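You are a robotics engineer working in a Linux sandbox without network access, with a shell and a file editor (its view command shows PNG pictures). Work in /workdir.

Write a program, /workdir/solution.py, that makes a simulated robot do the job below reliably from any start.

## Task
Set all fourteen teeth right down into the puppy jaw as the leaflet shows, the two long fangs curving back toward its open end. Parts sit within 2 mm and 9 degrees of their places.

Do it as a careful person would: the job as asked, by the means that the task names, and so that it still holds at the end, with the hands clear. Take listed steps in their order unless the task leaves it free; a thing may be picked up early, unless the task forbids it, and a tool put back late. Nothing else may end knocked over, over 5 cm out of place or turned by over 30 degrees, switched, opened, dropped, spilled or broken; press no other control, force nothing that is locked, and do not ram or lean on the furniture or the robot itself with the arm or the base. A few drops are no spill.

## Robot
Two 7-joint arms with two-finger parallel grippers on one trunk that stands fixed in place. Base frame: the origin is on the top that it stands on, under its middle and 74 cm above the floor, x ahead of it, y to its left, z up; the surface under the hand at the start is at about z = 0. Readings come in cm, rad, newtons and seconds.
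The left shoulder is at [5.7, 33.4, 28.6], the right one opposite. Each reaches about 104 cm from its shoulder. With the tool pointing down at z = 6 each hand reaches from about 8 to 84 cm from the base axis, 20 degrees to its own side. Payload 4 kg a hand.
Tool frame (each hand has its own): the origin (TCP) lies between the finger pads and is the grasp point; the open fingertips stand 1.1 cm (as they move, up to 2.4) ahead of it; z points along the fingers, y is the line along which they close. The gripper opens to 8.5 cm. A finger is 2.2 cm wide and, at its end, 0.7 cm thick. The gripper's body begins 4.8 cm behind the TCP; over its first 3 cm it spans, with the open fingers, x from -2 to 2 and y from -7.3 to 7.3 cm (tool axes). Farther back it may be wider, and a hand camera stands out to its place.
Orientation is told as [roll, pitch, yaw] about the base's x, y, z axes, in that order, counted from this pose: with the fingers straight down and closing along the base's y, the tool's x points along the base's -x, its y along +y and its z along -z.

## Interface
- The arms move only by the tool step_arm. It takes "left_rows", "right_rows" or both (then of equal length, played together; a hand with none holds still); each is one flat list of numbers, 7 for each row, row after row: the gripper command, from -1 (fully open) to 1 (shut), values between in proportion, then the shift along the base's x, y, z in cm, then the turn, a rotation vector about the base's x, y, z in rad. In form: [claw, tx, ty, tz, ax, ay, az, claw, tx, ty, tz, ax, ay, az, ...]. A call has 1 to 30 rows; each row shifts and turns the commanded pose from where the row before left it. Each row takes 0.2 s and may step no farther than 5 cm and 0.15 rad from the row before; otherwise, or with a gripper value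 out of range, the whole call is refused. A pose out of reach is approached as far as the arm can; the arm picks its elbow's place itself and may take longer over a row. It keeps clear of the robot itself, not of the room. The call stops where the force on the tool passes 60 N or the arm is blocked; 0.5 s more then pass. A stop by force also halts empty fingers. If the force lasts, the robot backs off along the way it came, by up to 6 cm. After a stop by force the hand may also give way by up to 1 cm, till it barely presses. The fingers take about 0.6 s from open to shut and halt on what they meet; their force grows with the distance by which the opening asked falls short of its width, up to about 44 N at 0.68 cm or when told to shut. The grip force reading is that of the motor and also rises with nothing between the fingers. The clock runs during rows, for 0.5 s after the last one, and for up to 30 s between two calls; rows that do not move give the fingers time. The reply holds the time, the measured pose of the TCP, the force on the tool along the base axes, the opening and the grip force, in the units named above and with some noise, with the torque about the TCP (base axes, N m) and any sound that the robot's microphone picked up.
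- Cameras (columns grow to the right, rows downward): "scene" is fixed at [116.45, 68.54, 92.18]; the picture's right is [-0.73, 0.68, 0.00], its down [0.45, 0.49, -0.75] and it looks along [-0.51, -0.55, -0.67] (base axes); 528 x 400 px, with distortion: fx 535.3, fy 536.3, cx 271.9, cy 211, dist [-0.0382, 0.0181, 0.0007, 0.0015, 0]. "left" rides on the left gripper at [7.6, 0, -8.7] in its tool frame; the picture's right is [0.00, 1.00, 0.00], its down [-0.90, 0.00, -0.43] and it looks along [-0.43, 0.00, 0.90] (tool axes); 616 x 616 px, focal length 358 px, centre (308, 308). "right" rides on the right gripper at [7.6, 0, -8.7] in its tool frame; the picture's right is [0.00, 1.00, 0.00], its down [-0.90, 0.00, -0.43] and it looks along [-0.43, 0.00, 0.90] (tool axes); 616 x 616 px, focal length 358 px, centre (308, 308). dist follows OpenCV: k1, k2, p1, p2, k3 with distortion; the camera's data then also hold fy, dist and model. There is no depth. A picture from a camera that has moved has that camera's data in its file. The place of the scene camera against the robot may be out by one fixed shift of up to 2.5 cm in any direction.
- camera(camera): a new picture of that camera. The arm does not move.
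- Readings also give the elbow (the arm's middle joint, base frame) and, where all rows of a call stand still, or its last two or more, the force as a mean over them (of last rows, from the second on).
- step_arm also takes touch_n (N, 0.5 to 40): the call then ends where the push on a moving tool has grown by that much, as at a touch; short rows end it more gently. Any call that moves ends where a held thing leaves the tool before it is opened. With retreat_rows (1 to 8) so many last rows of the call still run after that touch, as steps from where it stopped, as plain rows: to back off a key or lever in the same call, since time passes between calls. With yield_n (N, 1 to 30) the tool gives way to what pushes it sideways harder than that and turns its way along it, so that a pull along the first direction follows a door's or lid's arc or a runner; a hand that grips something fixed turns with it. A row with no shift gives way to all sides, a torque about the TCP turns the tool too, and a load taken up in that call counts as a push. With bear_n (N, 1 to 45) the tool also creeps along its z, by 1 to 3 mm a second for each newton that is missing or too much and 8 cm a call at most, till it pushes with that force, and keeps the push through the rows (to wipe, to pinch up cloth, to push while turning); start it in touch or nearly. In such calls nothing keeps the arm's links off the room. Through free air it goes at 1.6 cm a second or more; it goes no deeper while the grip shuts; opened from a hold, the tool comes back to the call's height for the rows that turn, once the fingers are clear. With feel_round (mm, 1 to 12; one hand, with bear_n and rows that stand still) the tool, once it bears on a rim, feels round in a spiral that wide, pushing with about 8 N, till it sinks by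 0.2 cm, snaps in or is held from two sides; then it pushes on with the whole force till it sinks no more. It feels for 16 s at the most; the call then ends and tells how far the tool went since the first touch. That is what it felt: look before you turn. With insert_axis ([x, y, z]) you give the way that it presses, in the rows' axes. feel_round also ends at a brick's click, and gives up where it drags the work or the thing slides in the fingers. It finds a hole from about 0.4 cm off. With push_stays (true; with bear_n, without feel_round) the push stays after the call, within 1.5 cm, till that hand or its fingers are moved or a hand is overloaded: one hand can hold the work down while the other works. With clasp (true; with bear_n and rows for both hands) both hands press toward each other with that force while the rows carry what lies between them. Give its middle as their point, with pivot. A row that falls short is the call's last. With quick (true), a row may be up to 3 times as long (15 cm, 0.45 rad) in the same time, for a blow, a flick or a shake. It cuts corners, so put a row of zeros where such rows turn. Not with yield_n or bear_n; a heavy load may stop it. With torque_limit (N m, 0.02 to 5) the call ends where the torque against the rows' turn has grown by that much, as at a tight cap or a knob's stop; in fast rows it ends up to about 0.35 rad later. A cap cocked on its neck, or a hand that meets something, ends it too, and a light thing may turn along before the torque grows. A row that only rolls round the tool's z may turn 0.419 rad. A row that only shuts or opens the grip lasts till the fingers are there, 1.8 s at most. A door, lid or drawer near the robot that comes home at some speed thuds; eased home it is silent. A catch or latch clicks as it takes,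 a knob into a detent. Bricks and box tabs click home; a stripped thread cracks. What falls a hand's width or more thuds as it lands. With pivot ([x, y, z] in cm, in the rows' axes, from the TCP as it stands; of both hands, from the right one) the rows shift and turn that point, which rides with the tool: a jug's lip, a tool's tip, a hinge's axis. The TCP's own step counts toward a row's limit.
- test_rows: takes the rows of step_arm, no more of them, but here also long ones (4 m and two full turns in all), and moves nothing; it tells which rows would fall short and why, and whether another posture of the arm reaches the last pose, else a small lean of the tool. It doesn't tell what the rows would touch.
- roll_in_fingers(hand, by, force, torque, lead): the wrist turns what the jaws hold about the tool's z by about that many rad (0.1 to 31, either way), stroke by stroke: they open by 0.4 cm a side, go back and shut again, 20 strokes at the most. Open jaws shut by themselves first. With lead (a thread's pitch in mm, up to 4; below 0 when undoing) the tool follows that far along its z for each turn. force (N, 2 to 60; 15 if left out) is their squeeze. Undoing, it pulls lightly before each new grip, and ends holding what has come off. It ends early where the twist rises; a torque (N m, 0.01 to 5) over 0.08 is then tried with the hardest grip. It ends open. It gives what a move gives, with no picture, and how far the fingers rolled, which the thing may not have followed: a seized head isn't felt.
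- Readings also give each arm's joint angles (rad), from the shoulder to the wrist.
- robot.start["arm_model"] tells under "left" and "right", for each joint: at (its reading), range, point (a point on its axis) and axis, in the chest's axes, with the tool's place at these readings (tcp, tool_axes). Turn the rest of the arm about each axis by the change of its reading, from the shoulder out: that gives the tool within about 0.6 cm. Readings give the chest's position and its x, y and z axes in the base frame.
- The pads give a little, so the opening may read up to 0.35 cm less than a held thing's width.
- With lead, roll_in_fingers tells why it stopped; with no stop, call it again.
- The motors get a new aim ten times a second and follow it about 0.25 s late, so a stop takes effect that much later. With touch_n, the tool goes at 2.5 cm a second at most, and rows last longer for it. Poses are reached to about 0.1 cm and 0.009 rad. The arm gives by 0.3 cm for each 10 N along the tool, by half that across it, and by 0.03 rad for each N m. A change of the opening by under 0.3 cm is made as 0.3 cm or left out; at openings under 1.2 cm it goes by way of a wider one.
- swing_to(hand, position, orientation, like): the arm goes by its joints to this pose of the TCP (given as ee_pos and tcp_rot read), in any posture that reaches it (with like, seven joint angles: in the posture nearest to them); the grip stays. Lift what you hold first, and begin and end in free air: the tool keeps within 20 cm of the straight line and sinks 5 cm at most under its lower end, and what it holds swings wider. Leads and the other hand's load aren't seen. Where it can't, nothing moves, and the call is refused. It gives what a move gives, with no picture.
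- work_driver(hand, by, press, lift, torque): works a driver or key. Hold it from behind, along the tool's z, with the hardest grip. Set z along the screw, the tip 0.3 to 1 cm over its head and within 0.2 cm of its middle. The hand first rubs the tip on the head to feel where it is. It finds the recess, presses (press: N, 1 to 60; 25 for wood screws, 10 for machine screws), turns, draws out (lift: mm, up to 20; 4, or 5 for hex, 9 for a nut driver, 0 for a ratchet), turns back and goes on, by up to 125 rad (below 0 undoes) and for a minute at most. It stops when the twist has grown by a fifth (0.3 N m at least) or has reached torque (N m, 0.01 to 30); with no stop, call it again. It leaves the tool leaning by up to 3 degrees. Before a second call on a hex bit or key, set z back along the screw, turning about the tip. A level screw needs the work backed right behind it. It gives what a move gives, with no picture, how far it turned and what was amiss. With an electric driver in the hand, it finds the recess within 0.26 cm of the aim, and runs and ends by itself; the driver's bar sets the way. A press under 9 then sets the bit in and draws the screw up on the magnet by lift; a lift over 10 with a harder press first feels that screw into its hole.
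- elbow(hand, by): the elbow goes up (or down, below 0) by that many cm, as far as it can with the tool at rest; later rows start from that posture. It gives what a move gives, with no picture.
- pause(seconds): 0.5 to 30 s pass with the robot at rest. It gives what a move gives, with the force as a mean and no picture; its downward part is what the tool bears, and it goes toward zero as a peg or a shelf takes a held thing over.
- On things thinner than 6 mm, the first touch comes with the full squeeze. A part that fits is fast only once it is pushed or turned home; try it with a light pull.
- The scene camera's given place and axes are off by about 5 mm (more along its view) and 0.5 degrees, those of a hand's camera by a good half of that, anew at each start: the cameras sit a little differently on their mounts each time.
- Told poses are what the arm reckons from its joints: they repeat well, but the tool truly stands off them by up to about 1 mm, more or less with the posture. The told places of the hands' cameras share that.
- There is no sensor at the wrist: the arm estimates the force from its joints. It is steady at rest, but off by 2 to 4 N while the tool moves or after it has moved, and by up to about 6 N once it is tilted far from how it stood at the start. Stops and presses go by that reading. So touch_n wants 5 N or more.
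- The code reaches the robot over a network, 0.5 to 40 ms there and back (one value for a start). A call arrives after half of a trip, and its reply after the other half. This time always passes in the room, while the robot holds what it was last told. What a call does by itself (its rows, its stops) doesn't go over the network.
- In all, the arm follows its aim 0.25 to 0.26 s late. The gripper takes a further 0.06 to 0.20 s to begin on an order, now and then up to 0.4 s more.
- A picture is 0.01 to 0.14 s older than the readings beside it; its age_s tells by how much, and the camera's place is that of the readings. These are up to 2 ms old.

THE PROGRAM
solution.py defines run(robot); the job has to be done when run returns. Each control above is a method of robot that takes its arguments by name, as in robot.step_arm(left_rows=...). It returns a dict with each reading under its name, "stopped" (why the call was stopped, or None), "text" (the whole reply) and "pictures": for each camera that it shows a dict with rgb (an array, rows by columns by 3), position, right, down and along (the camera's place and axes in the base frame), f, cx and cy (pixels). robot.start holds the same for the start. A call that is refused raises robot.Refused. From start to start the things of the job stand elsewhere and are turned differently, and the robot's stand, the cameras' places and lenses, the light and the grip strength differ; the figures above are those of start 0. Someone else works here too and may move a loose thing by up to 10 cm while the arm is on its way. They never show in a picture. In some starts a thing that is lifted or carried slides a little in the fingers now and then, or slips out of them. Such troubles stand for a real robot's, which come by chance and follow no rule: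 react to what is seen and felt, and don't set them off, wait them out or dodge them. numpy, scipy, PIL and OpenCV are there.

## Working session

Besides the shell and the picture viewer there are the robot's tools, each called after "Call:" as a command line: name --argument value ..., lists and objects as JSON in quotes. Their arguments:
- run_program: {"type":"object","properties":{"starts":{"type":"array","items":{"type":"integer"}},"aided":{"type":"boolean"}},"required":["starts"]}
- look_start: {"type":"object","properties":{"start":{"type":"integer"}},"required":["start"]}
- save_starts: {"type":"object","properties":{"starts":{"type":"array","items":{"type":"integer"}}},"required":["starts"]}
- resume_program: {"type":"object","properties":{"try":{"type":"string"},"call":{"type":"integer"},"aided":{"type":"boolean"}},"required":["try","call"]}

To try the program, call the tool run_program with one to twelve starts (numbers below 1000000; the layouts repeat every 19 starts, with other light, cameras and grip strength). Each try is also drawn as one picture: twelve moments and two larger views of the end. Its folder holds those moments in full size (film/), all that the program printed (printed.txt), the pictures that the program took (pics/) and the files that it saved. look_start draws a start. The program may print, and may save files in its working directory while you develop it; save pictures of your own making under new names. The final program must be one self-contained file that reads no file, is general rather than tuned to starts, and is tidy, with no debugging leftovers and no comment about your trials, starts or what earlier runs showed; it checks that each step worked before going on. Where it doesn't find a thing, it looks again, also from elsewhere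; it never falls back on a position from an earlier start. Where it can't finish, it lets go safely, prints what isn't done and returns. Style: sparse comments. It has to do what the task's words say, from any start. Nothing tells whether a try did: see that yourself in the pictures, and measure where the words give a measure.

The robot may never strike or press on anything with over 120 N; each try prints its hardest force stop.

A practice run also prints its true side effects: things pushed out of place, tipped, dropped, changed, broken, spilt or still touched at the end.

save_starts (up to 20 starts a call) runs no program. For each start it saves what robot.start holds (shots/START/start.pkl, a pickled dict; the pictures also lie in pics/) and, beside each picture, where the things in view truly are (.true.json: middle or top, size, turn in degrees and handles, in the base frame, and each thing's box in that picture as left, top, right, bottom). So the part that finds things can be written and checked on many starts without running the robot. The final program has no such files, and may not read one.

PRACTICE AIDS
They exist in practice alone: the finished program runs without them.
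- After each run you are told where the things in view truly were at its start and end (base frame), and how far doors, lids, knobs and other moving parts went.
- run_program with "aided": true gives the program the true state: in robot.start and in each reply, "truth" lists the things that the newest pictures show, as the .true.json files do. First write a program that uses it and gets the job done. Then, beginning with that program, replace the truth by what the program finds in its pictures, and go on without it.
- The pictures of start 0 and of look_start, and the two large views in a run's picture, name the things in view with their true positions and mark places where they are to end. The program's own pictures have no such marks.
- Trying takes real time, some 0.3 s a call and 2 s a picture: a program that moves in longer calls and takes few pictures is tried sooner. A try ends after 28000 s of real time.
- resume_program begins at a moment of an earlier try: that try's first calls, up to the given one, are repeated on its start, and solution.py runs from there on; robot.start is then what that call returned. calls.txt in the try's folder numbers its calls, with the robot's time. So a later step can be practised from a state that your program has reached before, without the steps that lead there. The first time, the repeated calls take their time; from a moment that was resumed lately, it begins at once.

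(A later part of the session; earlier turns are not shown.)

Call:
run_program --starts '[3001,3002,3003,3004,3005,3006,3007,3008,3009,3010,3011,3012]' --aided true

```text
start 3001: the program ran to its end; ended at 850 s after 523 calls; force stops 0; side effects: none; picture: runs/036_start3001/film.png
truly, at the start (base frame, cm): puppy jaw middle [45.3, 6.7, 2.2], turned 81.0 degrees; incisor tooth middle [44.9, -25.6, 2.6], turned 89.0 degrees; incisor tooth middle [37.6, -13.4, 2.6], turned 89.0 degrees; incisor tooth middle [52.5, -19.7, 2.6], turned 89.0 degrees; canine tooth middle [37.3, -19.4, 4.1], turned 89.0 degrees; small cheek tooth middle [52.4, -25.7, 2.6], turned 89.0 degrees; medium cheek tooth middle [45.1, -13.6, 2.8], turned 89.0 degrees; large cheek tooth middle [45.0, -19.6, 2.9], turned 89.0 degrees; incisor tooth middle [54.5, 30.4, 2.6], turned 93.0 degrees; incisor tooth middle [46.7, 36.0, 2.6], turned 93.0 degrees; incisor tooth middle [38.9, 41.6, 2.6], turned 93.0 degrees; canine tooth middle [53.7, 42.4, 4.1], turned 93.0 degrees; small cheek tooth middle [39.6, 29.6, 2.6], turned 93.0 degrees; medium cheek tooth middle [54.2, 36.4, 2.8], turned 93.0 degrees; large cheek tooth middle [46.4, 42.0, 2.9], turned 93.0 degrees; puppy jaw parts tray middle [46.7, 36.0, 0.8], turned 93.0 degrees
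truly, at the end (base frame, cm): puppy jaw middle [45.3, 6.7, 2.2], turned 81.0 degrees; incisor tooth middle [55.0, 4.4, 4.7], turned 81.0 degrees; incisor tooth middle [53.7, 1.5, 4.7], turned 80.0 degrees; incisor tooth middle [54.5, 2.9, 4.7], turned 81.0 degrees; canine tooth middle [50.7, 0.2, 5.8], turned 81.0 degrees; small cheek tooth middle [46.4, 1.0, 4.7], turned 81.0 degrees; medium cheek tooth middle [42.3, 1.0, 4.9], turned 81.0 degrees; large cheek tooth middle [37.4, 1.1, 5.0], turned 81.0 degrees; incisor tooth middle [55.1, 6.0, 4.7], turned 81.0 degrees; incisor tooth middle [55.2, 7.5, 4.7], turned 81.0 degrees; incisor tooth middle [54.9, 9.2, 4.7], turned 81.0 degrees; canine tooth middle [52.5, 11.2, 5.8], turned 80.0 degrees; small cheek tooth middle [48.1, 11.8, 4.7], turned 80.0 degrees; medium cheek tooth middle [44.3, 13.1, 4.9], turned 81.0 degrees; large cheek tooth middle [39.5, 14.5, 5.0], turned 81.0 degrees; teal t-shirt middle [46.6, -54.6, 4.6], its own corners (two of the hem, then the upper outer ends) [[50.9, -44.8, 0.2], [49.0, -48.0, 0.1], [42.6, -45.0, 3.0], [44.1, -45.0, 0.4]], the middle of its top edge [44.5, -60.5, 7.9], 13% lying open

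start 3002: the program ran to its end; ended at 1024 s after 646 calls; force stops 0; side effects: none; picture: runs/036_start3002/film.png
truly, at the start (base frame, cm): puppy jaw middle [48.8, 6.3, 2.2], turned 85.0 degrees; incisor tooth middle [46.1, -24.8, 2.6], turned 92.0 degrees; incisor tooth middle [38.1, -13.1, 2.6], turned 92.0 degrees; incisor tooth middle [53.3, -18.5, 2.6], turned 92.0 degrees; canine tooth middle [38.2, -19.1, 4.1], turned 92.0 degrees; small cheek tooth middle [53.6, -24.5, 2.6], turned 92.0 degrees; medium cheek tooth middle [45.6, -12.8, 2.8], turned 92.0 degrees; large cheek tooth middle [45.8, -18.8, 2.9], turned 92.0 degrees; incisor tooth middle [56.7, 25.3, 2.6], turned 93.0 degrees; incisor tooth middle [48.8, 30.8, 2.6], turned 93.0 degrees; incisor tooth middle [41.0, 36.4, 2.6], turned 93.0 degrees; canine tooth middle [55.8, 37.3, 4.1], turned 93.0 degrees; small cheek tooth middle [41.7, 24.4, 2.6], turned 93.0 degrees; medium cheek tooth middle [56.3, 31.3, 2.8], turned 93.0 degrees; large cheek tooth middle [48.4, 36.8, 2.9], turned 93.0 degrees; puppy jaw parts tray middle [48.8, 30.8, 0.8], turned 93.0 degrees
truly, at the end (base frame, cm): puppy jaw middle [48.8, 6.3, 2.2], turned 85.0 degrees; incisor tooth middle [58.3, 9.4, 4.7], turned 85.0 degrees; incisor tooth middle [57.6, 1.6, 4.7], turned 85.0 degrees; incisor tooth middle [58.3, 3.1, 4.7], turned 85.0 degrees; canine tooth middle [54.8, 0.1, 5.8], turned 85.0 degrees; small cheek tooth middle [50.3, 0.6, 4.7], turned 85.0 degrees; medium cheek tooth middle [46.3, 0.3, 4.9], turned 85.0 degrees; large cheek tooth middle [41.4, 0.1, 5.0], turned 85.0 degrees; incisor tooth middle [58.6, 4.6, 4.7], turned 85.0 degrees; incisor tooth middle [58.8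, 6.1, 4.7], turned 85.0 degrees; incisor tooth middle [58.7, 7.7, 4.7], turned 85.0 degrees; canine tooth middle [55.7, 11.3, 5.8], turned 85.0 degrees; small cheek tooth middle [51.3, 11.5, 4.7], turned -96.0 degrees; medium cheek tooth middle [47.4, 12.5, 4.9], turned 85.0 degrees; large cheek tooth middle [42.6, 13.6, 5.0], turned 86.0 degrees; teal t-shirt middle [46.6, -54.6, 4.6], its own corners (two of the hem, then the upper outer ends) [[50.9, -44.8, 0.2], [49.0, -48.0, 0.1], [42.6, -45.0, 3.0], [44.1, -45.0, 0.4]], the middle of its top edge [44.5, -60.5, 7.9], 13% lying open

start 3003: the program ran to its end; ended at 921 s after 577 calls; force stops 0; side effects: none; picture: runs/036_start3003/film.png
truly, at the start (base frame, cm): puppy jaw middle [52.1, -5.4, 2.2], turned 91.0 degrees; incisor tooth middle [49.7, -36.9, 2.6], turned 91.0 degrees; incisor tooth middle [41.9, -25.1, 2.6], turned 91.0 degrees; incisor tooth middle [57.0, -30.7, 2.6], turned 91.0 degrees; canine tooth middle [41.9, -31.1, 4.1], turned 91.0 degrees; small cheek tooth middle [57.2, -36.7, 2.6], turned 91.0 degrees; medium cheek tooth middle [49.4, -24.9, 2.8], turned 91.0 degrees; large cheek tooth middle [49.5, -30.9, 2.9], turned 91.0 degrees; incisor tooth middle [50.2, 12.6, 2.6], turned 66.0 degrees; incisor tooth middle [45.8, 21.1, 2.6], turned 66.0 degrees; incisor tooth middle [41.3, 29.6, 2.6], turned 66.0 degrees; canine tooth middle [54.9, 23.6, 4.1], turned 66.0 degrees; small cheek tooth middle [36.5, 18.6, 2.6], turned 66.0 degrees; medium cheek tooth middle [52.7, 18.0, 2.8], turned 66.0 degrees; large cheek tooth middle [48.2, 26.6, 2.9], turned 66.0 degrees; puppy jaw parts tray middle [49.5, -30.9, 0.8], turned 91.0 degrees
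truly, at the end (base frame, cm): puppy jaw middle [52.1, -5.4, 2.2], turned 91.0 degrees; incisor tooth middle [62.0, -4.4, 4.7], turned 91.0 degrees; incisor tooth middle [61.3, -9.0, 4.7], turned 91.0 degrees; incisor tooth middle [61.8, -7.5, 4.7], turned 91.0 degrees; canine tooth middle [58.7, -10.8, 5.8], turned 91.0 degrees; small cheek tooth middle [54.2, -10.8, 4.7], turned 91.0 degrees; medium cheek tooth middle [50.2, -11.5, 4.9], turned -89.0 degrees; large cheek tooth middle [45.4, -12.3, 5.0], turned 91.0 degrees; incisor tooth middle [62.0, -5.9, 4.7], turned 91.0 degrees; incisor tooth middle [61.7, -2.8, 4.7], turned 91.0 degrees; incisor tooth middle [61.2, -1.3, 4.7], turned 91.0 degrees; canine tooth middle [58.4, 0.4, 5.8], turned 91.0 degrees; small cheek tooth middle [54.0, 0.1, 4.7], turned 92.0 degrees; medium cheek tooth middle [49.9, 0.7, 4.9], turned 91.0 degrees; large cheek tooth middle [45.1, 1.3, 5.0], turned 91.0 degrees; teal t-shirt middle [46.6, -64.6, 4.6], its own corners (two of the hem, then the upper outer ends) [[50.9, -54.8, 0.2], [49.0, -58.0, 0.1], [42.6, -55.0, 3.0], [44.1, -55.0, 0.4]], the middle of its top edge [44.5, -70.5, 7.9], 13% lying open

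start 3004: the program ran to its end; ended at 1066 s after 666 calls; force stops 0; side effects: none; picture: runs/036_start3004/film.png
truly, at the start (base frame, cm): puppy jaw middle [43.2, 3.3, 2.2], turned 90.0 degrees; incisor tooth middle [46.4, -25.6, 2.6], turned 85.0 degrees; incisor tooth middle [39.9, -13.1, 2.6], turned 85.0 degrees; incisor tooth middle [54.3, -20.3, 2.6], turned 85.0 degrees; canine tooth middle [39.2, -19.0, 4.1], turned 85.0 degrees; small cheek tooth middle [53.8, -26.3, 2.6], turned 85.0 degrees; medium cheek tooth middle [47.4, -13.7, 2.8], turned 85.0 degrees; large cheek tooth middle [46.9, -19.7, 2.9], turned 85.0 degrees; incisor tooth middle [53.8, 29.7, 2.6], turned 93.0 degrees; incisor tooth middle [46.0, 35.3, 2.6], turned 93.0 degrees; incisor tooth middle [38.2, 40.9, 2.6], turned 93.0 degrees; canine tooth middle [53.0, 41.6, 4.1], turned 93.0 degrees; small cheek tooth middle [38.8, 28.9, 2.6], turned 93.0 degrees; medium cheek tooth middle [53.5, 35.6, 2.8], turned 93.0 degrees; large cheek tooth middle [45.7, 41.2, 2.9], turned 93.0 degrees; puppy jaw parts tray middle [46.9, -19.7, 0.8], turned 85.0 degrees
truly, at the end (base frame, cm): puppy jaw middle [43.2, 3.3, 2.2], turned 90.0 degrees; incisor tooth middle [53.1, 2.6, 4.7], turned 90.0 degrees; incisor tooth middle [52.4, -0.5, 4.7], turned 90.0 degrees; incisor tooth middle [52.9, 1.0, 4.7], turned 90.0 degrees; canine tooth middle [49.7, -2.3, 5.8], turned 90.0 degrees; small cheek tooth middle [45.3, -2.2, 4.7], turned 90.0 degrees; medium cheek tooth middle [41.2, -2.9, 4.9], turned 90.0 degrees; large cheek tooth middle [36.4, -3.5, 5.0], turned 90.0 degrees; incisor tooth middle [53.2, 4.1, 4.7], turned 90.0 degrees; incisor tooth middle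 [52.8, 5.7, 4.7], turned 91.0 degrees; incisor tooth middle [52.3, 7.3, 4.7], turned 90.0 degrees; canine tooth middle [49.6, 8.9, 5.8], turned 90.0 degrees; small cheek tooth middle [45.2, 8.8, 4.7], turned 90.0 degrees; medium cheek tooth middle [41.2, 9.4, 4.9], turned 90.0 degrees; large cheek tooth middle [36.3, 10.0, 5.0], turned 90.0 degrees; teal t-shirt middle [46.6, -54.6, 4.6], its own corners (two of the hem, then the upper outer ends) [[50.9, -44.8, 0.2], [49.0, -48.0, 0.1], [42.6, -45.0, 3.0], [44.1, -45.0, 0.4]], the middle of its top edge [44.5, -60.5, 7.9], 13% lying open

start 3005: the program ran to its end; ended at 891 s after 566 calls; force stops 0; side effects: none; picture: runs/036_start3005/film.png
truly, at the start (base frame, cm): puppy jaw middle [51.5, -5.1, 2.2], turned 77.0 degrees; incisor tooth middle [44.3, -36.5, 2.6], turned 84.0 degrees; incisor tooth middle [38.1, -23.7, 2.6], turned 84.0 degrees; incisor tooth middle [52.4, -31.3, 2.6], turned 84.0 degrees; canine tooth middle [37.3, -29.7, 4.1], turned 84.0 degrees; small cheek tooth middle [51.7, -37.3, 2.6], turned 84.0 degrees; medium cheek tooth middle [45.6, -24.5, 2.8], turned 84.0 degrees; large cheek tooth middle [44.9, -30.5, 2.9], turned 84.0 degrees; incisor tooth middle [54.9, 14.0, 2.6], turned 86.0 degrees; incisor tooth middle [47.9, 20.6, 2.6], turned 86.0 degrees; incisor tooth middle [40.9, 27.1, 2.6], turned 86.0 degrees; canine tooth middle [55.7, 26.0, 4.1], turned 86.0 degrees; small cheek tooth middle [40.0, 15.2, 2.6], turned 86.0 degrees; medium cheek tooth middle [55.4, 20.0, 2.8], turned 86.0 degrees; large cheek tooth middle [48.4, 26.6, 2.9], turned 86.0 degrees; puppy jaw parts tray middle [44.9, -30.5, 0.8], turned 84.0 degrees
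truly, at the end (base frame, cm): puppy jaw middle [51.5, -5.1, 2.2], turned 77.0 degrees; incisor tooth middle [61.0, -8.1, 4.7], turned 77.0 degrees; incisor tooth middle [59.6, -10.9, 4.7], turned 77.0 degrees; incisor tooth middle [60.4, -9.6, 4.7], turned 76.0 degrees; canine tooth middle [56.6, -12.0, 5.8], turned 77.0 degrees; small cheek tooth middle [52.2, -10.9, 4.7], turned 78.0 degrees; medium cheek tooth middle [48.2, -10.6, 4.9], turned 77.0 degrees; large cheek tooth middle [43.3, -10.2, 5.0], turned 77.0 degrees; incisor tooth middle [61.3, -6.6, 4.7], turned -103.0 degrees; incisor tooth middle [61.5, -5.0, 4.7], turned 77.0 degrees; incisor tooth middle [61.3, -3.3, 4.7], turned 77.0 degrees; canine tooth middle [59.1, -1.1, 5.8], turned 77.0 degrees; small cheek tooth middle [54.7, -0.2, 4.7], turned 77.0 degrees; medium cheek tooth middle [50.9, 1.3, 4.9], turned 77.0 degrees; large cheek tooth middle [46.4, 3.0, 5.0], turned 77.0 degrees; teal t-shirt middle [46.6, -64.6, 4.6], its own corners (two of the hem, then the upper outer ends) [[50.9, -54.8, 0.2], [49.0, -58.0, 0.1], [42.6, -55.0, 3.0], [44.1, -55.0, 0.4]], the middle of its top edge [44.5, -70.5, 7.9], 13% lying open

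start 3006: the program ran to its end; ended at 886 s after 560 calls; force stops 0; side effects: none; picture: runs/036_start3006/film.png
truly, at the start (base frame, cm): puppy jaw middle [47.2, 5.7, 2.2], turned 94.0 degrees; incisor tooth middle [45.4, -26.9, 2.6], turned 87.0 degrees; incisor tooth middle [38.5, -14.5, 2.6], turned 87.0 degrees; incisor tooth middle [53.2, -21.2, 2.6], turned 87.0 degrees; canine tooth middle [38.0, -20.5, 4.1], turned 87.0 degrees; small cheek tooth middle [52.9, -27.2, 2.6], turned 87.0 degrees; medium cheek tooth middle [45.9, -14.9, 2.8], turned 87.0 degrees; large cheek tooth middle [45.7, -20.9, 2.9], turned 87.0 degrees; incisor tooth middle [56.5, 27.5, 2.6], turned 94.0 degrees; incisor tooth middle [48.6, 33.0, 2.6], turned 94.0 degrees; incisor tooth middle [40.7, 38.4, 2.6], turned 94.0 degrees; canine tooth middle [55.5, 39.4, 4.1], turned 94.0 degrees; small cheek tooth middle [41.5, 26.5, 2.6], turned 94.0 degrees; medium cheek tooth middle [56.1, 33.5, 2.8], turned 94.0 degrees; large cheek tooth middle [48.2, 38.9, 2.9], turned 94.0 degrees; puppy jaw parts tray middle [48.6, 33.0, 0.8], turned 94.0 degrees
truly, at the end (base frame, cm): puppy jaw middle [47.2, 5.7, 2.2], turned 94.0 degrees; incisor tooth middle [57.1, 5.7, 4.7], turned 94.0 degrees; incisor tooth middle [56.6, 2.5, 4.7], turned 94.0 degrees; incisor tooth middle [57.0, 4.1, 4.7], turned 94.0 degrees; canine tooth middle [54.1, 0.6, 5.8], turned 94.0 degrees; small cheek tooth middle [49.7, 0.4, 4.7], turned 94.0 degrees; medium cheek tooth middle [45.7, -0.5, 4.9], turned 95.0 degrees; large cheek tooth middle [40.9, -1.6, 5.0], turned 95.0 degrees; incisor tooth middle [57.0, 7.2, 4.7], turned 94.0 degrees; incisor tooth middle [56.7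, 8.8, 4.7], turned 94.0 degrees; incisor tooth middle [56.0, 10.3, 4.7], turned 94.0 degrees; canine tooth middle [53.2, 11.7, 5.8], turned 94.0 degrees; small cheek tooth middle [48.8, 11.3, 4.7], turned 95.0 degrees; medium cheek tooth middle [44.8, 11.6, 4.9], turned 94.0 degrees; large cheek tooth middle [39.8, 11.9, 5.0], turned 94.0 degrees; teal t-shirt middle [46.6, -54.6, 4.6], its own corners (two of the hem, then the upper outer ends) [[50.9, -44.8, 0.2], [49.0, -48.0, 0.1], [42.6, -45.0, 3.0], [44.1, -45.0, 0.4]], the middle of its top edge [44.5, -60.5, 7.9], 13% lying open

start 3007: the program ran to its end; ended at 878 s after 595 calls; force stops 0; side effects: none; picture: runs/036_start3007/film.png
truly, at the start (base frame, cm): puppy jaw middle [60.7, 27.1, 2.2], turned 46.0 degrees; incisor tooth middle [37.8, 5.1, 2.6], turned 35.0 degrees; incisor tooth middle [43.2, 18.1, 2.6], turned 35.0 degrees; incisor tooth middle [47.0, 2.4, 2.6], turned 35.0 degrees; canine tooth middle [38.2, 14.8, 4.1], turned 35.0 degrees; small cheek tooth middle [42.1, -1.1, 2.6], turned 35.0 degrees; medium cheek tooth middle [47.5, 12.0, 2.8], turned 35.0 degrees; large cheek tooth middle [42.7, 8.5, 2.9], turned 35.0 degrees; incisor tooth middle [77.7, 32.8, 2.6], turned 42.0 degrees; incisor tooth middle [77.1, 42.4, 2.6], turned 42.0 degrees; incisor tooth middle [76.6, 52.0, 2.6], turned 42.0 degrees; canine tooth middle [86.5, 41.0, 4.1], turned 42.0 degrees; small cheek tooth middle [67.7, 44.0, 2.6], turned 42.0 degrees; medium cheek tooth middle [82.2, 36.8, 2.8], turned 42.0 degrees; large cheek tooth middle [81.6, 46.4, 2.9], turned 42.0 degrees; puppy jaw parts tray middle [42.7, 8.5, 0.8], turned 35.0 degrees
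truly, at the end (base frame, cm): puppy jaw middle [61.1, 27.6, 2.2], turned 48.0 degrees; incisor tooth middle [67.9, 20.4, 4.7], turned 48.0 degrees; incisor tooth middle [65.2, 18.6, 4.7], turned 48.0 degrees; incisor tooth middle [66.6, 19.4, 4.7], turned 48.0 degrees; canine tooth middle [62.1, 19.2, 5.8], turned 48.0 degrees; small cheek tooth middle [58.9, 22.2, 4.7], turned 48.0 degrees; medium cheek tooth middle [55.5, 24.4, 4.9], turned 48.0 degrees; large cheek tooth middle [51.4, 27.2, 5.0], turned 48.0 degrees; incisor tooth middle [68.9, 21.6, 4.7], turned 48.0 degrees; incisor tooth middle [69.8, 22.9, 4.7], turned 48.0 degrees; incisor tooth middle [70.4, 24.4, 4.7], turned -132.0 degrees; canine tooth middle [69.6, 27.4, 5.8], turned 48.0 degrees; small cheek tooth middle [66.2, 30.3, 4.7], turned 48.0 degrees; medium cheek tooth middle [63.7, 33.5, 4.9], turned 48.0 degrees; large cheek tooth middle [60.5, 37.3, 5.0], turned 48.0 degrees; puppy jaw leaflet middle [38.6, 49.5, 13.3], turned 40.0 degrees

start 3008: the program ran to its end; ended at 1174 s after 793 calls; force stops 0; side effects: none; picture: runs/036_start3008/film.png
truly, at the start (base frame, cm): puppy jaw middle [38.8, 4.2, 2.2], turned -24.0 degrees; incisor tooth middle [62.3, -18.4, 2.6], turned 140.0 degrees; incisor tooth middle [48.2, -16.4, 2.6], turned 140.0 degrees; incisor tooth middle [62.5, -8.8, 2.6], turned 140.0 degrees; canine tooth middle [52.7, -20.4, 4.1], turned 140.0 degrees; small cheek tooth middle [67.1, -12.6, 2.6], turned 140.0 degrees; medium cheek tooth middle [53.1, -10.7, 2.8], turned 140.0 degrees; large cheek tooth middle [57.7, -14.5, 2.9], turned 140.0 degrees; incisor tooth middle [30.3, 23.9, 2.6], turned 135.0 degrees; incisor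 tooth middle [20.8, 22.8, 2.6], turned 135.0 degrees; incisor tooth middle [11.2, 21.6, 2.6], turned 135.0 degrees; canine tooth middle [21.7, 32.2, 4.1], turned 135.0 degrees; small cheek tooth middle [19.8, 13.2, 2.6], turned 135.0 degrees; medium cheek tooth middle [26.1, 28.1, 2.8], turned 135.0 degrees; large cheek tooth middle [16.5, 27.0, 2.9], turned 135.0 degrees; puppy jaw leaflet middle [25.6, -23.8, 13.3], turned 138.0 degrees
truly, at the end (base frame, cm): puppy jaw middle [38.8, 4.2, 2.2], turned -24.0 degrees; incisor tooth middle [35.5, -5.1, 4.7], turned 156.0 degrees; incisor tooth middle [38.7, -5.6, 4.7], turned 157.0 degrees; incisor tooth middle [37.0, -5.5, 4.7], turned 156.0 degrees; canine tooth middle [41.3, -3.9, 5.8], turned -24.0 degrees; small cheek tooth middle [43.0, 0.2, 4.7], turned 156.0 degrees; medium cheek tooth middle [45.2, 3.6, 4.9], turned 156.0 degrees; large cheek tooth middle [47.8, 7.9, 5.0], turned 156.0 degrees; incisor tooth middle [34.1, -4.5, 4.7], turned 156.0 degrees; incisor tooth middle [32.8, -3.7, 4.7], turned 156.0 degrees; incisor tooth middle [31.5, -2.5, 4.7], turned 156.0 degrees; canine tooth middle [31.1, 0.6, 5.8], turned -24.0 degrees; small cheek tooth middle [32.9, 4.6, 4.7], turned 156.0 degrees; medium cheek tooth middle [33.9, 8.5, 4.9], turned 156.0 degrees; large cheek tooth middle [35.3, 13.3, 5.0], turned 156.0 degrees

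start 3009: the program ran to its end; ended at 858 s after 546 calls; force stops 0; side effects: none; picture: runs/036_start3009/film.png
truly, at the start (base frame, cm): puppy jaw middle [50.9, 7.5, 2.2], turned 99.0 degrees; incisor tooth middle [50.3, -25.7, 2.6], turned 92.0 degrees; incisor tooth middle [42.3, -14.1, 2.6], turned 92.0 degrees; incisor tooth middle [57.6, -19.4, 2.6], turned 92.0 degrees; canine tooth middle [42.4, -20.1, 4.1], turned 92.0 degrees; small cheek tooth middle [57.8, -25.4, 2.6], turned 92.0 degrees; medium cheek tooth middle [49.8, -13.7, 2.8], turned 92.0 degrees; large cheek tooth middle [50.1, -19.7, 2.9], turned 92.0 degrees; incisor tooth middle [53.2, 29.3, 2.6], turned 95.0 degrees; incisor tooth middle [45.2, 34.6, 2.6], turned 95.0 degrees; incisor tooth middle [37.2, 39.9, 2.6], turned 95.0 degrees; canine tooth middle [52.0, 41.2, 4.1], turned 95.0 degrees; small cheek tooth middle [38.3, 28.0, 2.6], turned 95.0 degrees; medium cheek tooth middle [52.7, 35.3, 2.8], turned 95.0 degrees; large cheek tooth middle [44.7, 40.6, 2.9], turned 95.0 degrees; puppy jaw parts tray middle [45.2, 34.6, 0.8], turned 95.0 degrees
truly, at the end (base frame, cm): puppy jaw middle [50.9, 7.5, 2.2], turned 99.0 degrees; incisor tooth middle [60.4, 5.0, 4.7], turned 99.0 degrees; incisor tooth middle [60.1, 11.3, 4.7], turned 99.0 degrees; incisor tooth middle [60.8, 6.6, 4.7], turned 99.0 degrees; canine tooth middle [58.1, 3.0, 5.8], turned 100.0 degrees; small cheek tooth middle [53.6, 2.4, 4.7], turned 99.0 degrees; medium cheek tooth middle [49.8, 1.2, 4.9], turned 99.0 degrees; large cheek tooth middle [45.1, -0.3, 5.0], turned 98.0 degrees; incisor tooth middle [59.3, 12.7, 4.7], turned 99.0 degrees; incisor tooth middle [60.5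, 9.8, 4.7], turned 99.0 degrees; incisor tooth middle [60.8, 8.2, 4.7], turned 99.0 degrees; canine tooth middle [56.4, 14.0, 5.8], turned 99.0 degrees; small cheek tooth middle [52.0, 13.3, 4.7], turned 99.0 degrees; medium cheek tooth middle [48.0, 13.2, 4.9], turned 99.0 degrees; large cheek tooth middle [43.0, 13.2, 5.0], turned 99.0 degrees; teal t-shirt middle [46.6, -54.6, 4.6], its own corners (two of the hem, then the upper outer ends) [[50.9, -44.8, 0.2], [49.0, -48.0, 0.1], [42.6, -45.0, 3.0], [44.1, -45.0, 0.4]], the middle of its top edge [44.5, -60.5, 7.9], 13% lying open

start 3010: the program ran to its end; ended at 959 s after 594 calls; force stops 0; side effects: none; picture: runs/036_start3010/film.png
truly, at the start (base frame, cm): puppy jaw middle [48.0, 3.9, 2.2], turned 93.0 degrees; incisor tooth middle [45.1, -26.8, 2.6], turned 95.0 degrees; incisor tooth middle [36.6, -15.4, 2.6], turned 95.0 degrees; incisor tooth middle [52.1, -20.2, 2.6], turned 95.0 degrees; canine tooth middle [36.9, -21.4, 4.1], turned 95.0 degrees; small cheek tooth middle [52.6, -26.1, 2.6], turned 95.0 degrees; medium cheek tooth middle [44.1, -14.8, 2.8], turned 95.0 degrees; large cheek tooth middle [44.6, -20.8, 2.9], turned 95.0 degrees; incisor tooth middle [57.9, 26.0, 2.6], turned 94.0 degrees; incisor tooth middle [50.0, 31.4, 2.6], turned 94.0 degrees; incisor tooth middle [42.1, 36.8, 2.6], turned 94.0 degrees; canine tooth middle [56.8, 38.0, 4.1], turned 94.0 degrees; small cheek tooth middle [43.0, 24.9, 2.6], turned 94.0 degrees; medium cheek tooth middle [57.5, 32.0, 2.8], turned 94.0 degrees; large cheek tooth middle [49.5, 37.4, 2.9], turned 94.0 degrees; puppy jaw parts tray middle [44.6, -20.8, 0.8], turned 95.0 degrees
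truly, at the end (base frame, cm): puppy jaw middle [48.0, 3.9, 2.2], turned 93.0 degrees; incisor tooth middle [56.9, 8.3, 4.7], turned 94.0 degrees; incisor tooth middle [57.3, 0.5, 4.7], turned 94.0 degrees; incisor tooth middle [57.8, 2.1, 4.7], turned 93.0 degrees; canine tooth middle [54.8, -1.3, 5.8], turned 93.0 degrees; small cheek tooth middle [50.3, -1.4, 4.7], turned 94.0 degrees; medium cheek tooth middle [46.4, -2.3, 4.9], turned 94.0 degrees; large cheek tooth middle [41.5, -3.3, 5.0], turned 94.0 degrees; incisor tooth middle [57.9, 3.7, 4.7], turned -87.0 degrees; incisor tooth middle [57.9, 5.2, 4.7], turned 93.0 degrees; incisor tooth middle [57.5, 6.8, 4.7], turned 93.0 degrees; canine tooth middle [54.1, 9.9, 5.8], turned 93.0 degrees; small cheek tooth middle [49.6, 9.5, 4.7], turned 94.0 degrees; medium cheek tooth middle [45.6, 9.9, 4.9], turned 93.0 degrees; large cheek tooth middle [40.7, 10.2, 5.0], turned 94.0 degrees; teal t-shirt middle [46.6, -54.6, 4.6], its own corners (two of the hem, then the upper outer ends) [[50.9, -44.8, 0.2], [49.0, -48.0, 0.1], [42.6, -45.0, 3.0], [44.1, -45.0, 0.4]], the middle of its top edge [44.5, -60.5, 7.9], 13% lying open

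start 3011: the program ran to its end; ended at 964 s after 599 calls; force stops 0; side effects: none; picture: runs/036_start3011/film.png
truly, at the start (base frame, cm): puppy jaw middle [50.5, -2.9, 2.2], turned 89.0 degrees; incisor tooth middle [46.1, -35.8, 2.6], turned 101.0 degrees; incisor tooth middle [36.5, -25.4, 2.6], turned 101.0 degrees; incisor tooth middle [52.4, -28.5, 2.6], turned 101.0 degrees; canine tooth middle [37.5, -31.3, 4.1], turned 101.0 degrees; small cheek tooth middle [53.5, -34.4, 2.6], turned 101.0 degrees; medium cheek tooth middle [43.9, -24.0, 2.8], turned 101.0 degrees; large cheek tooth middle [45.0, -29.9, 2.9], turned 101.0 degrees; incisor tooth middle [55.1, 19.2, 2.6], turned 84.0 degrees; incisor tooth middle [48.3, 26.0, 2.6], turned 84.0 degrees; incisor tooth middle [41.5, 32.8, 2.6], turned 84.0 degrees; canine tooth middle [56.2, 31.2, 4.1], turned 84.0 degrees; small cheek tooth middle [40.2, 20.9, 2.6], turned 84.0 degrees; medium cheek tooth middle [55.7, 25.2, 2.8], turned 84.0 degrees; large cheek tooth middle [48.9, 32.0, 2.9], turned 84.0 degrees; puppy jaw parts tray middle [48.3, 26.0, 0.8], turned 84.0 degrees
truly, at the end (base frame, cm): puppy jaw middle [50.5, -2.9, 2.2], turned 89.0 degrees; incisor tooth middle [60.2, -5.4, 4.7], turned 90.0 degrees; incisor tooth middle [60.5, -3.8, 4.7], turned 89.0 degrees; incisor tooth middle [60.5, -2.2, 4.7], turned 90.0 degrees; canine tooth middle [56.9, -8.6, 5.8], turned 89.0 degrees; small cheek tooth middle [52.5, -8.4, 4.7], turned 90.0 degrees; medium cheek tooth middle [48.5, -9.0, 4.9], turned 89.0 degrees; large cheek tooth middle [43.6, -9.6, 5.0], turned 90.0 degrees; incisor tooth middle [59.7, 0.8, 4.7], turned 89.0 degrees; incisor tooth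 middle [60.2, -0.7, 4.7], turned 89.0 degrees; incisor tooth middle [59.6, -7.0, 4.7], turned 89.0 degrees; canine tooth middle [57.1, 2.6, 5.8], turned 89.0 degrees; small cheek tooth middle [52.6, 2.5, 4.7], turned 90.0 degrees; medium cheek tooth middle [48.6, 3.2, 4.9], turned -91.0 degrees; large cheek tooth middle [43.8, 4.0, 5.0], turned 89.0 degrees; teal t-shirt middle [46.6, -64.6, 4.6], its own corners (two of the hem, then the upper outer ends) [[50.9, -54.8, 0.2], [49.0, -58.0, 0.1], [42.6, -55.0, 3.0], [44.1, -55.0, 0.4]], the middle of its top edge [44.5, -70.5, 7.9], 13% lying open

start 3012: the program ran to its end; ended at 913 s after 568 calls; force stops 0; side effects: none; picture: runs/036_start3012/film.png
truly, at the start (base frame, cm): puppy jaw middle [53.4, -5.7, 2.2], turned 99.0 degrees; incisor tooth middle [51.0, -36.5, 2.6], turned 93.0 degrees; incisor tooth middle [42.9, -25.0, 2.6], turned 93.0 degrees; incisor tooth middle [58.2, -30.1, 2.6], turned 93.0 degrees; canine tooth middle [43.0, -31.0, 4.1], turned 93.0 degrees; small cheek tooth middle [58.5, -36.1, 2.6], turned 93.0 degrees; medium cheek tooth middle [50.4, -24.6, 2.8], turned 93.0 degrees; large cheek tooth middle [50.7, -30.5, 2.9], turned 93.0 degrees; incisor tooth middle [55.9, 17.4, 2.6], turned 91.0 degrees; incisor tooth middle [48.2, 23.2, 2.6], turned 91.0 degrees; incisor tooth middle [40.6, 29.0, 2.6], turned 91.0 degrees; canine tooth middle [55.4, 29.4, 4.1], turned 91.0 degrees; small cheek tooth middle [40.9, 17.0, 2.6], turned 91.0 degrees; medium cheek tooth middle [55.7, 23.4, 2.8], turned 91.0 degrees; large cheek tooth middle [48.1, 29.2, 2.9], turned 91.0 degrees; puppy jaw parts tray middle [48.2, 23.2, 0.8], turned 91.0 degrees
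truly, at the end (base frame, cm): puppy jaw middle [53.4, -5.7, 2.2], turned 99.0 degrees; incisor tooth middle [63.3, -5.0, 4.7], turned 99.0 degrees; incisor tooth middle [63.1, -8.1, 4.7], turned 99.0 degrees; incisor tooth middle [63.4, -6.5, 4.7], turned 100.0 degrees; canine tooth middle [60.7, -10.2, 5.8], turned 98.0 degrees; small cheek tooth middle [56.2, -10.8, 4.7], turned 99.0 degrees; medium cheek tooth middle [52.4, -12.0, 4.9], turned 99.0 degrees; large cheek tooth middle [47.7, -13.5, 5.0], turned 99.0 degrees; incisor tooth middle [63.1, -3.4, 4.7], turned 99.0 degrees; incisor tooth middle [62.6, -1.9, 4.7], turned 99.0 degrees; incisor tooth middle [61.8, -0.5, 4.7], turned 99.0 degrees; canine tooth middle [58.9, 0.8, 5.8], turned 99.0 degrees; small cheek tooth middle [54.5, 0.0, 4.7], turned 99.0 degrees; medium cheek tooth middle [50.6, 0.0, 4.9], turned 99.0 degrees; large cheek tooth middle [45.5, 0.0, 5.0], turned 99.0 degrees; teal t-shirt middle [46.6, -64.6, 4.6], its own corners (two of the hem, then the upper outer ends) [[50.9, -54.8, 0.2], [49.0, -58.0, 0.1], [42.6, -55.0, 3.0], [44.1, -55.0, 0.4]], the middle of its top edge [44.5, -70.5, 7.9], 13% lying open
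```

```bash
cd /workdir && cp dev/final_2.py solution.py; for d in runs/036_*; do echo "== $d $(cat $d/printed.txt | head -3)"; grep -h "DROPPED\|TROUBLE\|suspect\|fallen\|!!\|Traceback" $d/log.txt | sed 's/\[view [0-9]*\]//g' | awk '{$1=$1};1' | grep -v "dropped for a test" | cut -c1-110; done
```

```text
== runs/036_start3001 
DROPPED fang [53.79 40.92 13.03]
suspect fang [76.47 6.92 0.6 ]
fallen fang [70.07 10.61 3.85] [ 0.02 -0.02 1. ] -3.68 0.23
suspect fang [78.14 21.52 0.6 ]
fallen fang [77.76 18.54 3.8 ] [0.12 0.1 0.99] -4.03 0.33
suspect fang [76.69 21.03 0.6 ] suspect fang [73.43 4.23 0.6 ]
fallen fang [69.17 6.82 3.81] [-0. -0.13 0.99] -3.59 0.25
suspect fang [57.82 51.22 0.6 ]
fallen fang [55.8 51.66 0.87] [ 1. -0.03 0.01] 5.94 0.85
fallen fang [50.33 39.45 2.52] [ 1. 0.04 -0.01] 5.76 0.80
fallen fang [50.26 42.52 5.01] [-0.01 -0.02 1. ] 2.26 0.87
== runs/036_start3002 
DROPPED small cheek tooth [43.87 21.61 12.96]
suspect small cheek tooth [42.86 18.75 0.6 ]
fallen small cheek tooth [44.07 19.27 0.73] [-0.99 0.04 0.15] 2.51 0.88
TROUBLE the left arm did not get there: stopped in row 8 (left hand): the force on the tool changed by as much
TROUBLE putting back no place for the small cheek tooth
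suspect small cheek tooth [45.09 20.51 0.6 ]
fallen small cheek tooth [45.31 18.67 1.03] [-0. 0.99 0.17] 3.19 0.90
fallen small cheek tooth [45.58 24.49 2.69] [-0.01 0.98 0.19] 3.64 0.97
fallen small cheek tooth [53.16 24.77 3.45] [-0. -0. 1.] 1.86 0.97
DROPPED fang [55.18 20.83 13.27]
suspect fang [62.94 28.76 0.6 ]
fallen fang [64.71 27.73 0.87] [-1. -0.01 -0.02] 5.59 0.84
fallen fang [53.07 24.6 2.52] [-1. -0.04 0. ] 6.81 0.90
fallen fang [57.01 28.21 5. ] [ 0. -0.01 1. ] 3.02 0.95
== runs/036_start3003 
DROPPED medium cheek tooth [ 49.25 -23.84 12.96]
suspect medium cheek tooth [ 48.45 -30.73 2.2 ]
fallen medium cheek tooth [ 49.25 -31.8 2.43] [0.99 0.01 0.15] 5.73 0.93
fallen medium cheek tooth [ 53.35 -27.84 3.75] [0. 0. 1.] 2.14 0.98
DROPPED fang [56.84 7.35 13.29]
suspect fang [ 77.38 -25.35 0.6 ]
fallen fang [ 69.9 -26.07 3.58] [0.08 0.11 0.99] -4.45 0.17
suspect fang [ 77.51 -27.83 0.6 ]
fallen fang [ 79.87 -25.83 0.59] [-0.21 -0.43 -0.88] -6.08 0.03
suspect fang [ 78.65 -27.01 0.6 ]
suspect fang [71.95 2.27 0.6 ]
fallen fang [69.29 2.53 0.88] [ 1. -0.05 0. ] 6.68 0.85
suspect fang [ 76.69 -14.93 0.6 ] suspect fang [79.27 -6.24 0.6 ]
fallen fang [52.21 15.22 4.98] [-0. -0.01 1. ] 2.66 0.94
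== runs/036_start3004 
DROPPED large cheek tooth [ 43.34 -15.54 13. ]
TROUBLE the large cheek tooth is not where it was
TROUBLE the large cheek tooth is not where it was
TROUBLE the large cheek tooth is not where it was
suspect large cheek tooth [ 43.51 -18.11 2.2 ]
fallen large cheek tooth [ 43.5 -20.06 2.55] [-0.99 0.01 0.16] 8.05 0.93
fallen large cheek tooth [ 50.79 -17.26 2.5 ] [-0.99 0.01 0.17] 8.07 0.94
fallen large cheek tooth [ 50.99 -17.21 3.84] [-0. 0. 1.] 2.77 0.95
!! None | heard: thud
DROPPED fang [47.75 -5.9 13.42]
suspect fang [50.47 -8.53 0.6 ]
fallen fang [52.49 -7.9 0.89] [ 1. -0.01 -0.01] 5.35 0.87
fallen fang [ 43.75 -13.63 2.49] [ 1. -0.01 -0. ] 6.49 0.88
fallen fang [ 55.25 -17.53 4.97] [-0. -0.01 1. ] 2.83 0.92
== runs/036_start3005 
DROPPED incisor [62.56 -5.67 13.1 ]
suspect incisor [ 69.8 -11.49 0.6 ]
fallen incisor [ 68.31 -11.03 0.59] [-0.06 1. 0.01] 2.81 0.98
fallen incisor [ 42.25 -24.03 3.49] [-0. -0. 1.] 1.36 0.93
!! None | heard: thud
DROPPED fang [ 52.18 -16.59 13.33]
suspect fang [ 53.72 -18.58 0.6 ]
fallen fang [ 56.69 -18.77 1.09] [0.03 1. 0.02] 4.53 0.88
fallen fang [ 42.34 -24.15 2.67] [0.03 1. 0.02] 6.12 0.96
fallen fang [ 53.35 -28.47 4.98] [-0. -0.02 1. ] 2.78 0.92
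== runs/036_start3006 
DROPPED small cheek tooth [48.6 -1.9 13.05]
suspect small cheek tooth [49.54 -6.28 0.6 ]
fallen small cheek tooth [49.35 -7.16 0.67] [-0.99 -0.01 0.16] 3.75 0.90
fallen small cheek tooth [ 49.71 -18.11 3.48] [-0. 0.01 1. ] 1.70 0.96
DROPPED fang [ 42.65 -14.91 13.12]
suspect fang [ 42.66 -15.52 2.2 ]
fallen fang [ 45.5 -14.74 2.42] [ 0.99 -0.06 -0.12] 6.05 0.90
fallen fang [ 42.57 -14.69 2.53] [ 1. 0.02 -0.01] 6.16 0.90
fallen fang [ 54.03 -18.52 4.98] [ 0. -0.01 1. ] 2.87 0.95
== runs/036_start3007 
DROPPED medium cheek tooth [81.27 37.43 13.01]
fallen medium cheek tooth [77.31 37.78 2.33] [0.98 0.06 0.16] 5.95 0.93
fallen medium cheek tooth [45.48 15.11 2.39] [-0.99 0.02 0.16] 5.35 0.91
fallen medium cheek tooth [49.86 8.85 3.65] [-0. -0. 1.] 2.38 0.98
DROPPED fang [57.42 17.49 13.36]
suspect fang [53.42 12.52 0.6 ]
fallen fang [55.1 11.03 0.87] [-1. -0.03 -0. ] 6.08 0.88
fallen fang [47.99 16.9 2.49] [-1. -0.02 -0.01] 6.31 0.85
fallen fang [45.3 15.05 4.98] [ 0. -0.01 1. ] 2.81 0.94
== runs/036_start3008 
DROPPED medium cheek tooth [29.4 16.17 13.01]
suspect medium cheek tooth [34.96 19.68 2. ]
fallen medium cheek tooth [34.67 21.17 1.51] [-0.83 0.12 0.54] 4.50 0.92
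fallen medium cheek tooth [20.54 17.95 2.34] [-0.99 0. 0.16] 5.50 0.92
fallen medium cheek tooth [20.59 17.96 2.35] [0.98 0.02 0.17] 5.51 0.92
fallen medium cheek tooth [22.79 15.66 2.33] [0.99 0.01 0.16] 5.40 0.90
fallen medium cheek tooth [27.97 21.04 3.65] [0. 0. 1.] 2.17 0.99
DROPPED fang [44.03 -7.82 13.41]
suspect fang [ 44.56 -11.72 0.6 ]
fallen fang [ 42.89 -12.73 0.91] [-1. -0.01 -0.01] 5.38 0.83
fallen fang [ 56.87 -15.91 2.5 ] [-1. -0.02 0. ] 6.11 0.89
fallen fang [62.9 -9.68 2.47] [-1. -0.05 0. ] 6.67 0.86
fallen fang [ 62.79 -13.65 2.47] [-0.99 -0.13 -0.1 ] 6.40 0.86
fallen fang [ 62.94 -13.91 2.45] [-0.96 -0.27 -0.02] 7.03 0.87
fallen fang [ 58.11 -10.08 2.44] [-0.99 -0.08 -0.11] 5.71 0.82
fallen fang [ 53.01 -15.19 4.94] [ 0. -0.02 1. ] 2.97 0.88
== runs/036_start3009 
DROPPED incisor [53.82 27.9 12.93]
suspect incisor [54.22 29.91 2.2 ]
fallen incisor [53.63 30.8 2.21] [ 0.04 1. -0. ] 3.81 0.97
fallen incisor [53.71 32.25 3.48] [0. 0. 1.] 1.51 0.98
DROPPED fang [ 45.42 -15.91 13.01]
suspect fang [ 48.13 -17.54 2.2 ]
fallen fang [ 51.12 -16.52 2.67] [-0.04 1. 0.01] 5.92 0.95
fallen fang [ 53.56 -13.53 4.96] [ 0.01 -0.01 1. ] 2.38 0.91
== runs/036_start3010 
DROPPED incisor [58.5 20.11 12.98]
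suspect incisor [58.56 19.08 0.6 ]
fallen incisor [58.92 19.59 0.62] [-0.08 1. 0.01] 2.29 0.84
fallen incisor [54.43 25.48 2.22] [ 0. 1. -0.01] 2.98 0.90
fallen incisor [58.44 28.89 3.49] [0. 0. 1.] 1.55 0.97
DROPPED fang [52.63 10.08 15.29]
suspect fang [49.98 17.58 0.6 ]
fallen fang [48.03 18.46 0.87] [ 1. -0.01 -0.01] 5.99 0.86
fallen fang [54.23 25.57 2.51] [ 1. -0.03 -0.01] 7.08 0.88
fallen fang [42.55 27.88 4.97] [ 0. -0.01 1. ] 3.05 0.95
== runs/036_start3011 
DROPPED medium cheek tooth [51.15 14.27 13.03]
suspect medium cheek tooth [60.55 14.38 0.6 ]
fallen medium cheek tooth [59.34 12.71 0.74] [-0.99 0.01 0.15] 5.25 0.88
fallen medium cheek tooth [51.8 22.63 2.32] [-0.99 -0.01 0.15] 5.65 0.90
fallen medium cheek tooth [51.5 19.46 3.63] [-0. -0. 1.] 1.97 0.90
DROPPED fang [56.31 17.23 13.2 ]
suspect fang [63.24 15. 0.6 ]
fallen fang [65.67 15.23 0.88] [-1. -0.02 -0. ] 5.57 0.87
fallen fang [44.24 20.07 2.51] [-1. -0.04 -0.01] 6.39 0.89
fallen fang [56.05 22.02 4.97] [ 0. -0.01 1. ] 3.02 0.95
== runs/036_start3012 
DROPPED large cheek tooth [45.48 11.44 12.93]
suspect large cheek tooth [46.59 12.7 0.6 ]
fallen large cheek tooth [46.55 10.71 0.95] [-0.99 0.01 0.16] 7.39 0.87
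fallen large cheek tooth [ 54.39 -27.47 3.81] [-0. -0.01 1. ] 2.41 0.94
DROPPED fang [57.5 1.88 13.5 ]
suspect fang [58.93 8.22 0.6 ]
fallen fang [56.84 6.9 1.13] [0.02 1. 0.02] 4.12 0.85
fallen fang [51.86 17.09 2.72] [0.03 1. 0.02] 5.40 0.96
fallen fang [52.06 17.14 5.01] [-0. -0.01 1. ] 2.92 0.96
```

```bash
cd /workdir && grep -n "DROPPED small" -A48 runs/036_start3002/log.txt | sed 's/\[view [0-9]*\]//g' | grep -v "^[0-9]*-$" | grep -v "tray \|socket " | cut -c1-200; echo ------; grep -n " jaw [0-9]\|DROPPED\|^[a-z].* left\|^[a-z].* right\|grip" runs/036_start3007/log.txt | sed 's/\[view [0-9]*\]//g; s/truth-est \[[^]]*\]//' | cut -c1-150 | awk '/ jaw /{k=substr($0,index($0," [")); split(k,a," "); if ($NF-p<0.3 && p-$NF<0.3) next; p=$NF} {print}'
```

```text
67:DROPPED small cheek tooth [43.87 21.61 12.96]
68-TROUBLE dropped for a test
70-  jaw 14 of 10 + 4 [48.73  6.26  4.4 ] 84.89
78-  elbow 6.38 [25.1  24.91 65.18] [ 0.43  0.5   0.73  1.71 -0.38  1.07 -0.43] t: 257.3 left_ee_pos: [50.54, 35.5, 19.02] left_tcp_rot: [0.002, 0.002, -2.29] left_wrist_force: [-0.5, -0.6, 1.3] left_
87-  jaw 14 of 10 + 4 [48.67  6.25  4.38] 84.92
88-  jaw 14 of 10 + 4 [48.67  6.26  4.4 ] 84.86
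89-  jaw 13 of 10 + 3 [48.69  6.3   4.39] 84.91
90-  jaw 14 of 10 + 4 [48.68  6.26  4.39] 84.91
105-  suspect small cheek tooth [42.86 18.75  0.6 ]
108-  fallen small cheek tooth [44.07 19.27  0.73] [-0.99  0.04  0.15] 2.51 0.88
109-small cheek tooth left None [43.69 19.31  2.77  0.01 -0.15  1.63] [44.99 24.51  4.31 -0.02 -0.15  1.68] 288.60
110-  tooth [42.32 18.73  0.45] [-0.01  0.02  0.  ] 32.29 0.97
111-  grip 1.88 3.76 [-2.9  0.  22.1]
112-TROUBLE the left arm did not get there: stopped in row 8 (left hand): the force on the tool changed by as much as was asked; the commanded pose now lies on the row's line, as far along as the tool
113-TROUBLE putting back no place for the small cheek tooth
115-  jaw 14 of 10 + 4 [48.7   6.28  4.39] 84.86
------
8:calibrate left [10, 14, 12, 12] (array([-0.09,  0.25, -0.62]), array([0.16, 0.07, 0.17]), array([60.61, 27.2 ,  4.39]), 46.00495556068492)
27:large cheek tooth left -6.80 [42.59  8.58  4.95 -0.    0.    2.19] [50.99 27.04  7.07  0.    0.    2.37] 44.10
29:  grip 1.68 1.69 [-0.5  0.4 -1.5]
31:       jaw 3 of 3 + 0 [60.6  27.24  4.41] 45.96
35:large cheek tooth left 6.80 [80.83 47.22  5.15 -0.33 -0.31  2.32] [59.7  37.59  7.25 -0.32 -0.33  2.37] 73.50
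37:  grip 1.68 1.69 [-1.6  0.9  0.2]
43:medium cheek tooth left -6.10 [47.49 12.07  4.93  0.   -0.    2.2 ] [55.03 24.15  7.09 -0.    0.    2.37] 102.50
45:  grip 1.48 1.47 [ 0.  -0.7 -1.2]
51:medium cheek tooth left 6.10 [81.59 37.5   5.16 -0.26 -0.23  2.31] [62.9  33.49  7.25 -0.24 -0.25  2.37] 130.80
53:  grip 1.48 1.47 [-1.1 -1.4  0.2]
54:DROPPED medium cheek tooth [81.27 37.43 13.01]
73:medium cheek tooth left None [83.71 38.08  4.32  0.23 -0.26 -2.42] [76.69 37.61  5.23  0.08 -0.34 -2.91] 173.60
75:  grip 2.92 2.85 [ 1.1 -0.2 -2.8]
81:medium cheek tooth left None [76.47 37.64  4.08  0.    0.   -2.97] [44.71 15.13  4.13  0.07  0.01  2.89] 213.20
83:  grip 2.88 2.90 [-0.9  0.1 -0.4]  down [ 0.01 -0.03 -0.91] [-0.7 -0.1 -0.2]
87:medium cheek tooth left None [46.1  14.92  4.32  0.17  0.6   2.9 ] [48.19  9.65  4.61 -0.33 -0.71  2.71] 256.10
89:  grip 2.88 2.85 [ 0.3 -2.   0. ]
95:medium cheek tooth left 6.10 [49.87  8.85  5.87  0.    0.    1.14] [63.49 32.9   7.08  0.    0.    2.37] 302.70
97:  grip 1.48 1.47 [-0.7 -0.7  1. ]
103:small cheek tooth left 5.50 [67.62 43.96  4.97 -0.   -0.    2.32] [65.97 29.7   7.07 -0.    0.    2.37] 333.40
105:  grip 1.36 1.33 [-0.9 -0.5  1.1]
111:small cheek tooth left -5.50 [42.06 -1.03  4.98 -0.    0.    2.18] [58.33 21.8   7.1  -0.    0.    2.37] 361.10
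113:  grip 1.36 1.33 [-1.3 -1.2  1.4]
119:incisor left -3.90 [43.13 18.13  4.97  0.    0.   -2.53] [64.53 18.    7.05  0.    0.   -2.34] 391.10
121:  grip 1.20 1.20 [ 1.6  0.2 -2.1]
127:incisor left -2.34 [47.31  2.72  4.97  0.    0.   -2.53] [66.28 19.09  7.06  0.    0.   -2.34] 423.10
129:  grip 1.20 1.20 [-1.6 -1.   0.5]
135:incisor left -0.78 [38.09  5.34  4.97 -0.    0.   -2.53] [67.58 20.    7.07  0.    0.   -2.34] 454.40
137:  grip 1.20 1.20 [-1.1 -1.1  0. ]
143:incisor left 0.78 [77.82 32.95  5.05  0.08 -0.09 -2.39] [68.44 20.92  7.18  0.09 -0.09 -2.34] 484.30
145:  grip 1.20 1.20 [-1.6  0.4  0. ]
160:incisor left 2.34 [77.21 42.54  5.05  0.08 -0.09 -2.39] [69.36 22.22  7.17  0.09 -0.09 -2.34] 548.60
162:  grip 1.20 1.20 [-0.3 -1.6 -1.2]
168:incisor left 3.90 [75.99 51.5   5.06  0.09 -0.09 -2.39] [70.45 24.13  7.19 -0.09  0.08  0.8 ] 579.10
170:  grip 1.20 1.20 [-1.1 -0.5 -0.2]
176:fang left -5.60 [38.24 14.67  5.36 -0.   -0.    2.19] [61.54 18.49  7.08  0.   -0.    2.37] 611.00
178:  grip 1.84 1.83 [-0.8  0.8 -0.5]
179:DROPPED fang [57.42 17.49 13.36]
213:fang left None [55.1  11.03  1.95  0.    0.   -2.54] [45.29 15.17  3.78 -0.09 -0.11 -2.43] 684.10
215:  grip 1.60 6.84 [-3.4 -3.1  8.8]  down [ 0.02 -0.01 -0.45] [-0.5 -0.8 -0.7]
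219:fang left None [47.91 16.87  4.18 -0.53  0.59  0.71] [44.73 13.54  4.92  0.72 -0.32  1.15] 733.20
221:  grip 2.16 2.15 [-3.  -3.4  3.1]
227:fang left -5.60 [45.28 15.06  6.26 -0.   -0.01  2.7 ] [61.53 18.49  7.05 -0.   -0.    2.37] 782.00
229:  grip 1.84 1.83 [-1.4 -2.   1.4]
231:       jaw 1 of 2 + 9 [60.65 27.25  4.33] 46.64
232:  jaw 11 of 2 + 10 [60.95 27.7   4.39] 48.01
238:fang left 5.60 [85.6  42.01  5.4  -0.5  -0.46  2.31] [68.55 28.35  7.13 -0.44 -0.49  2.41] 824.90
240:  grip 1.84 1.83 [-0.8  0.1 -1.4]
```

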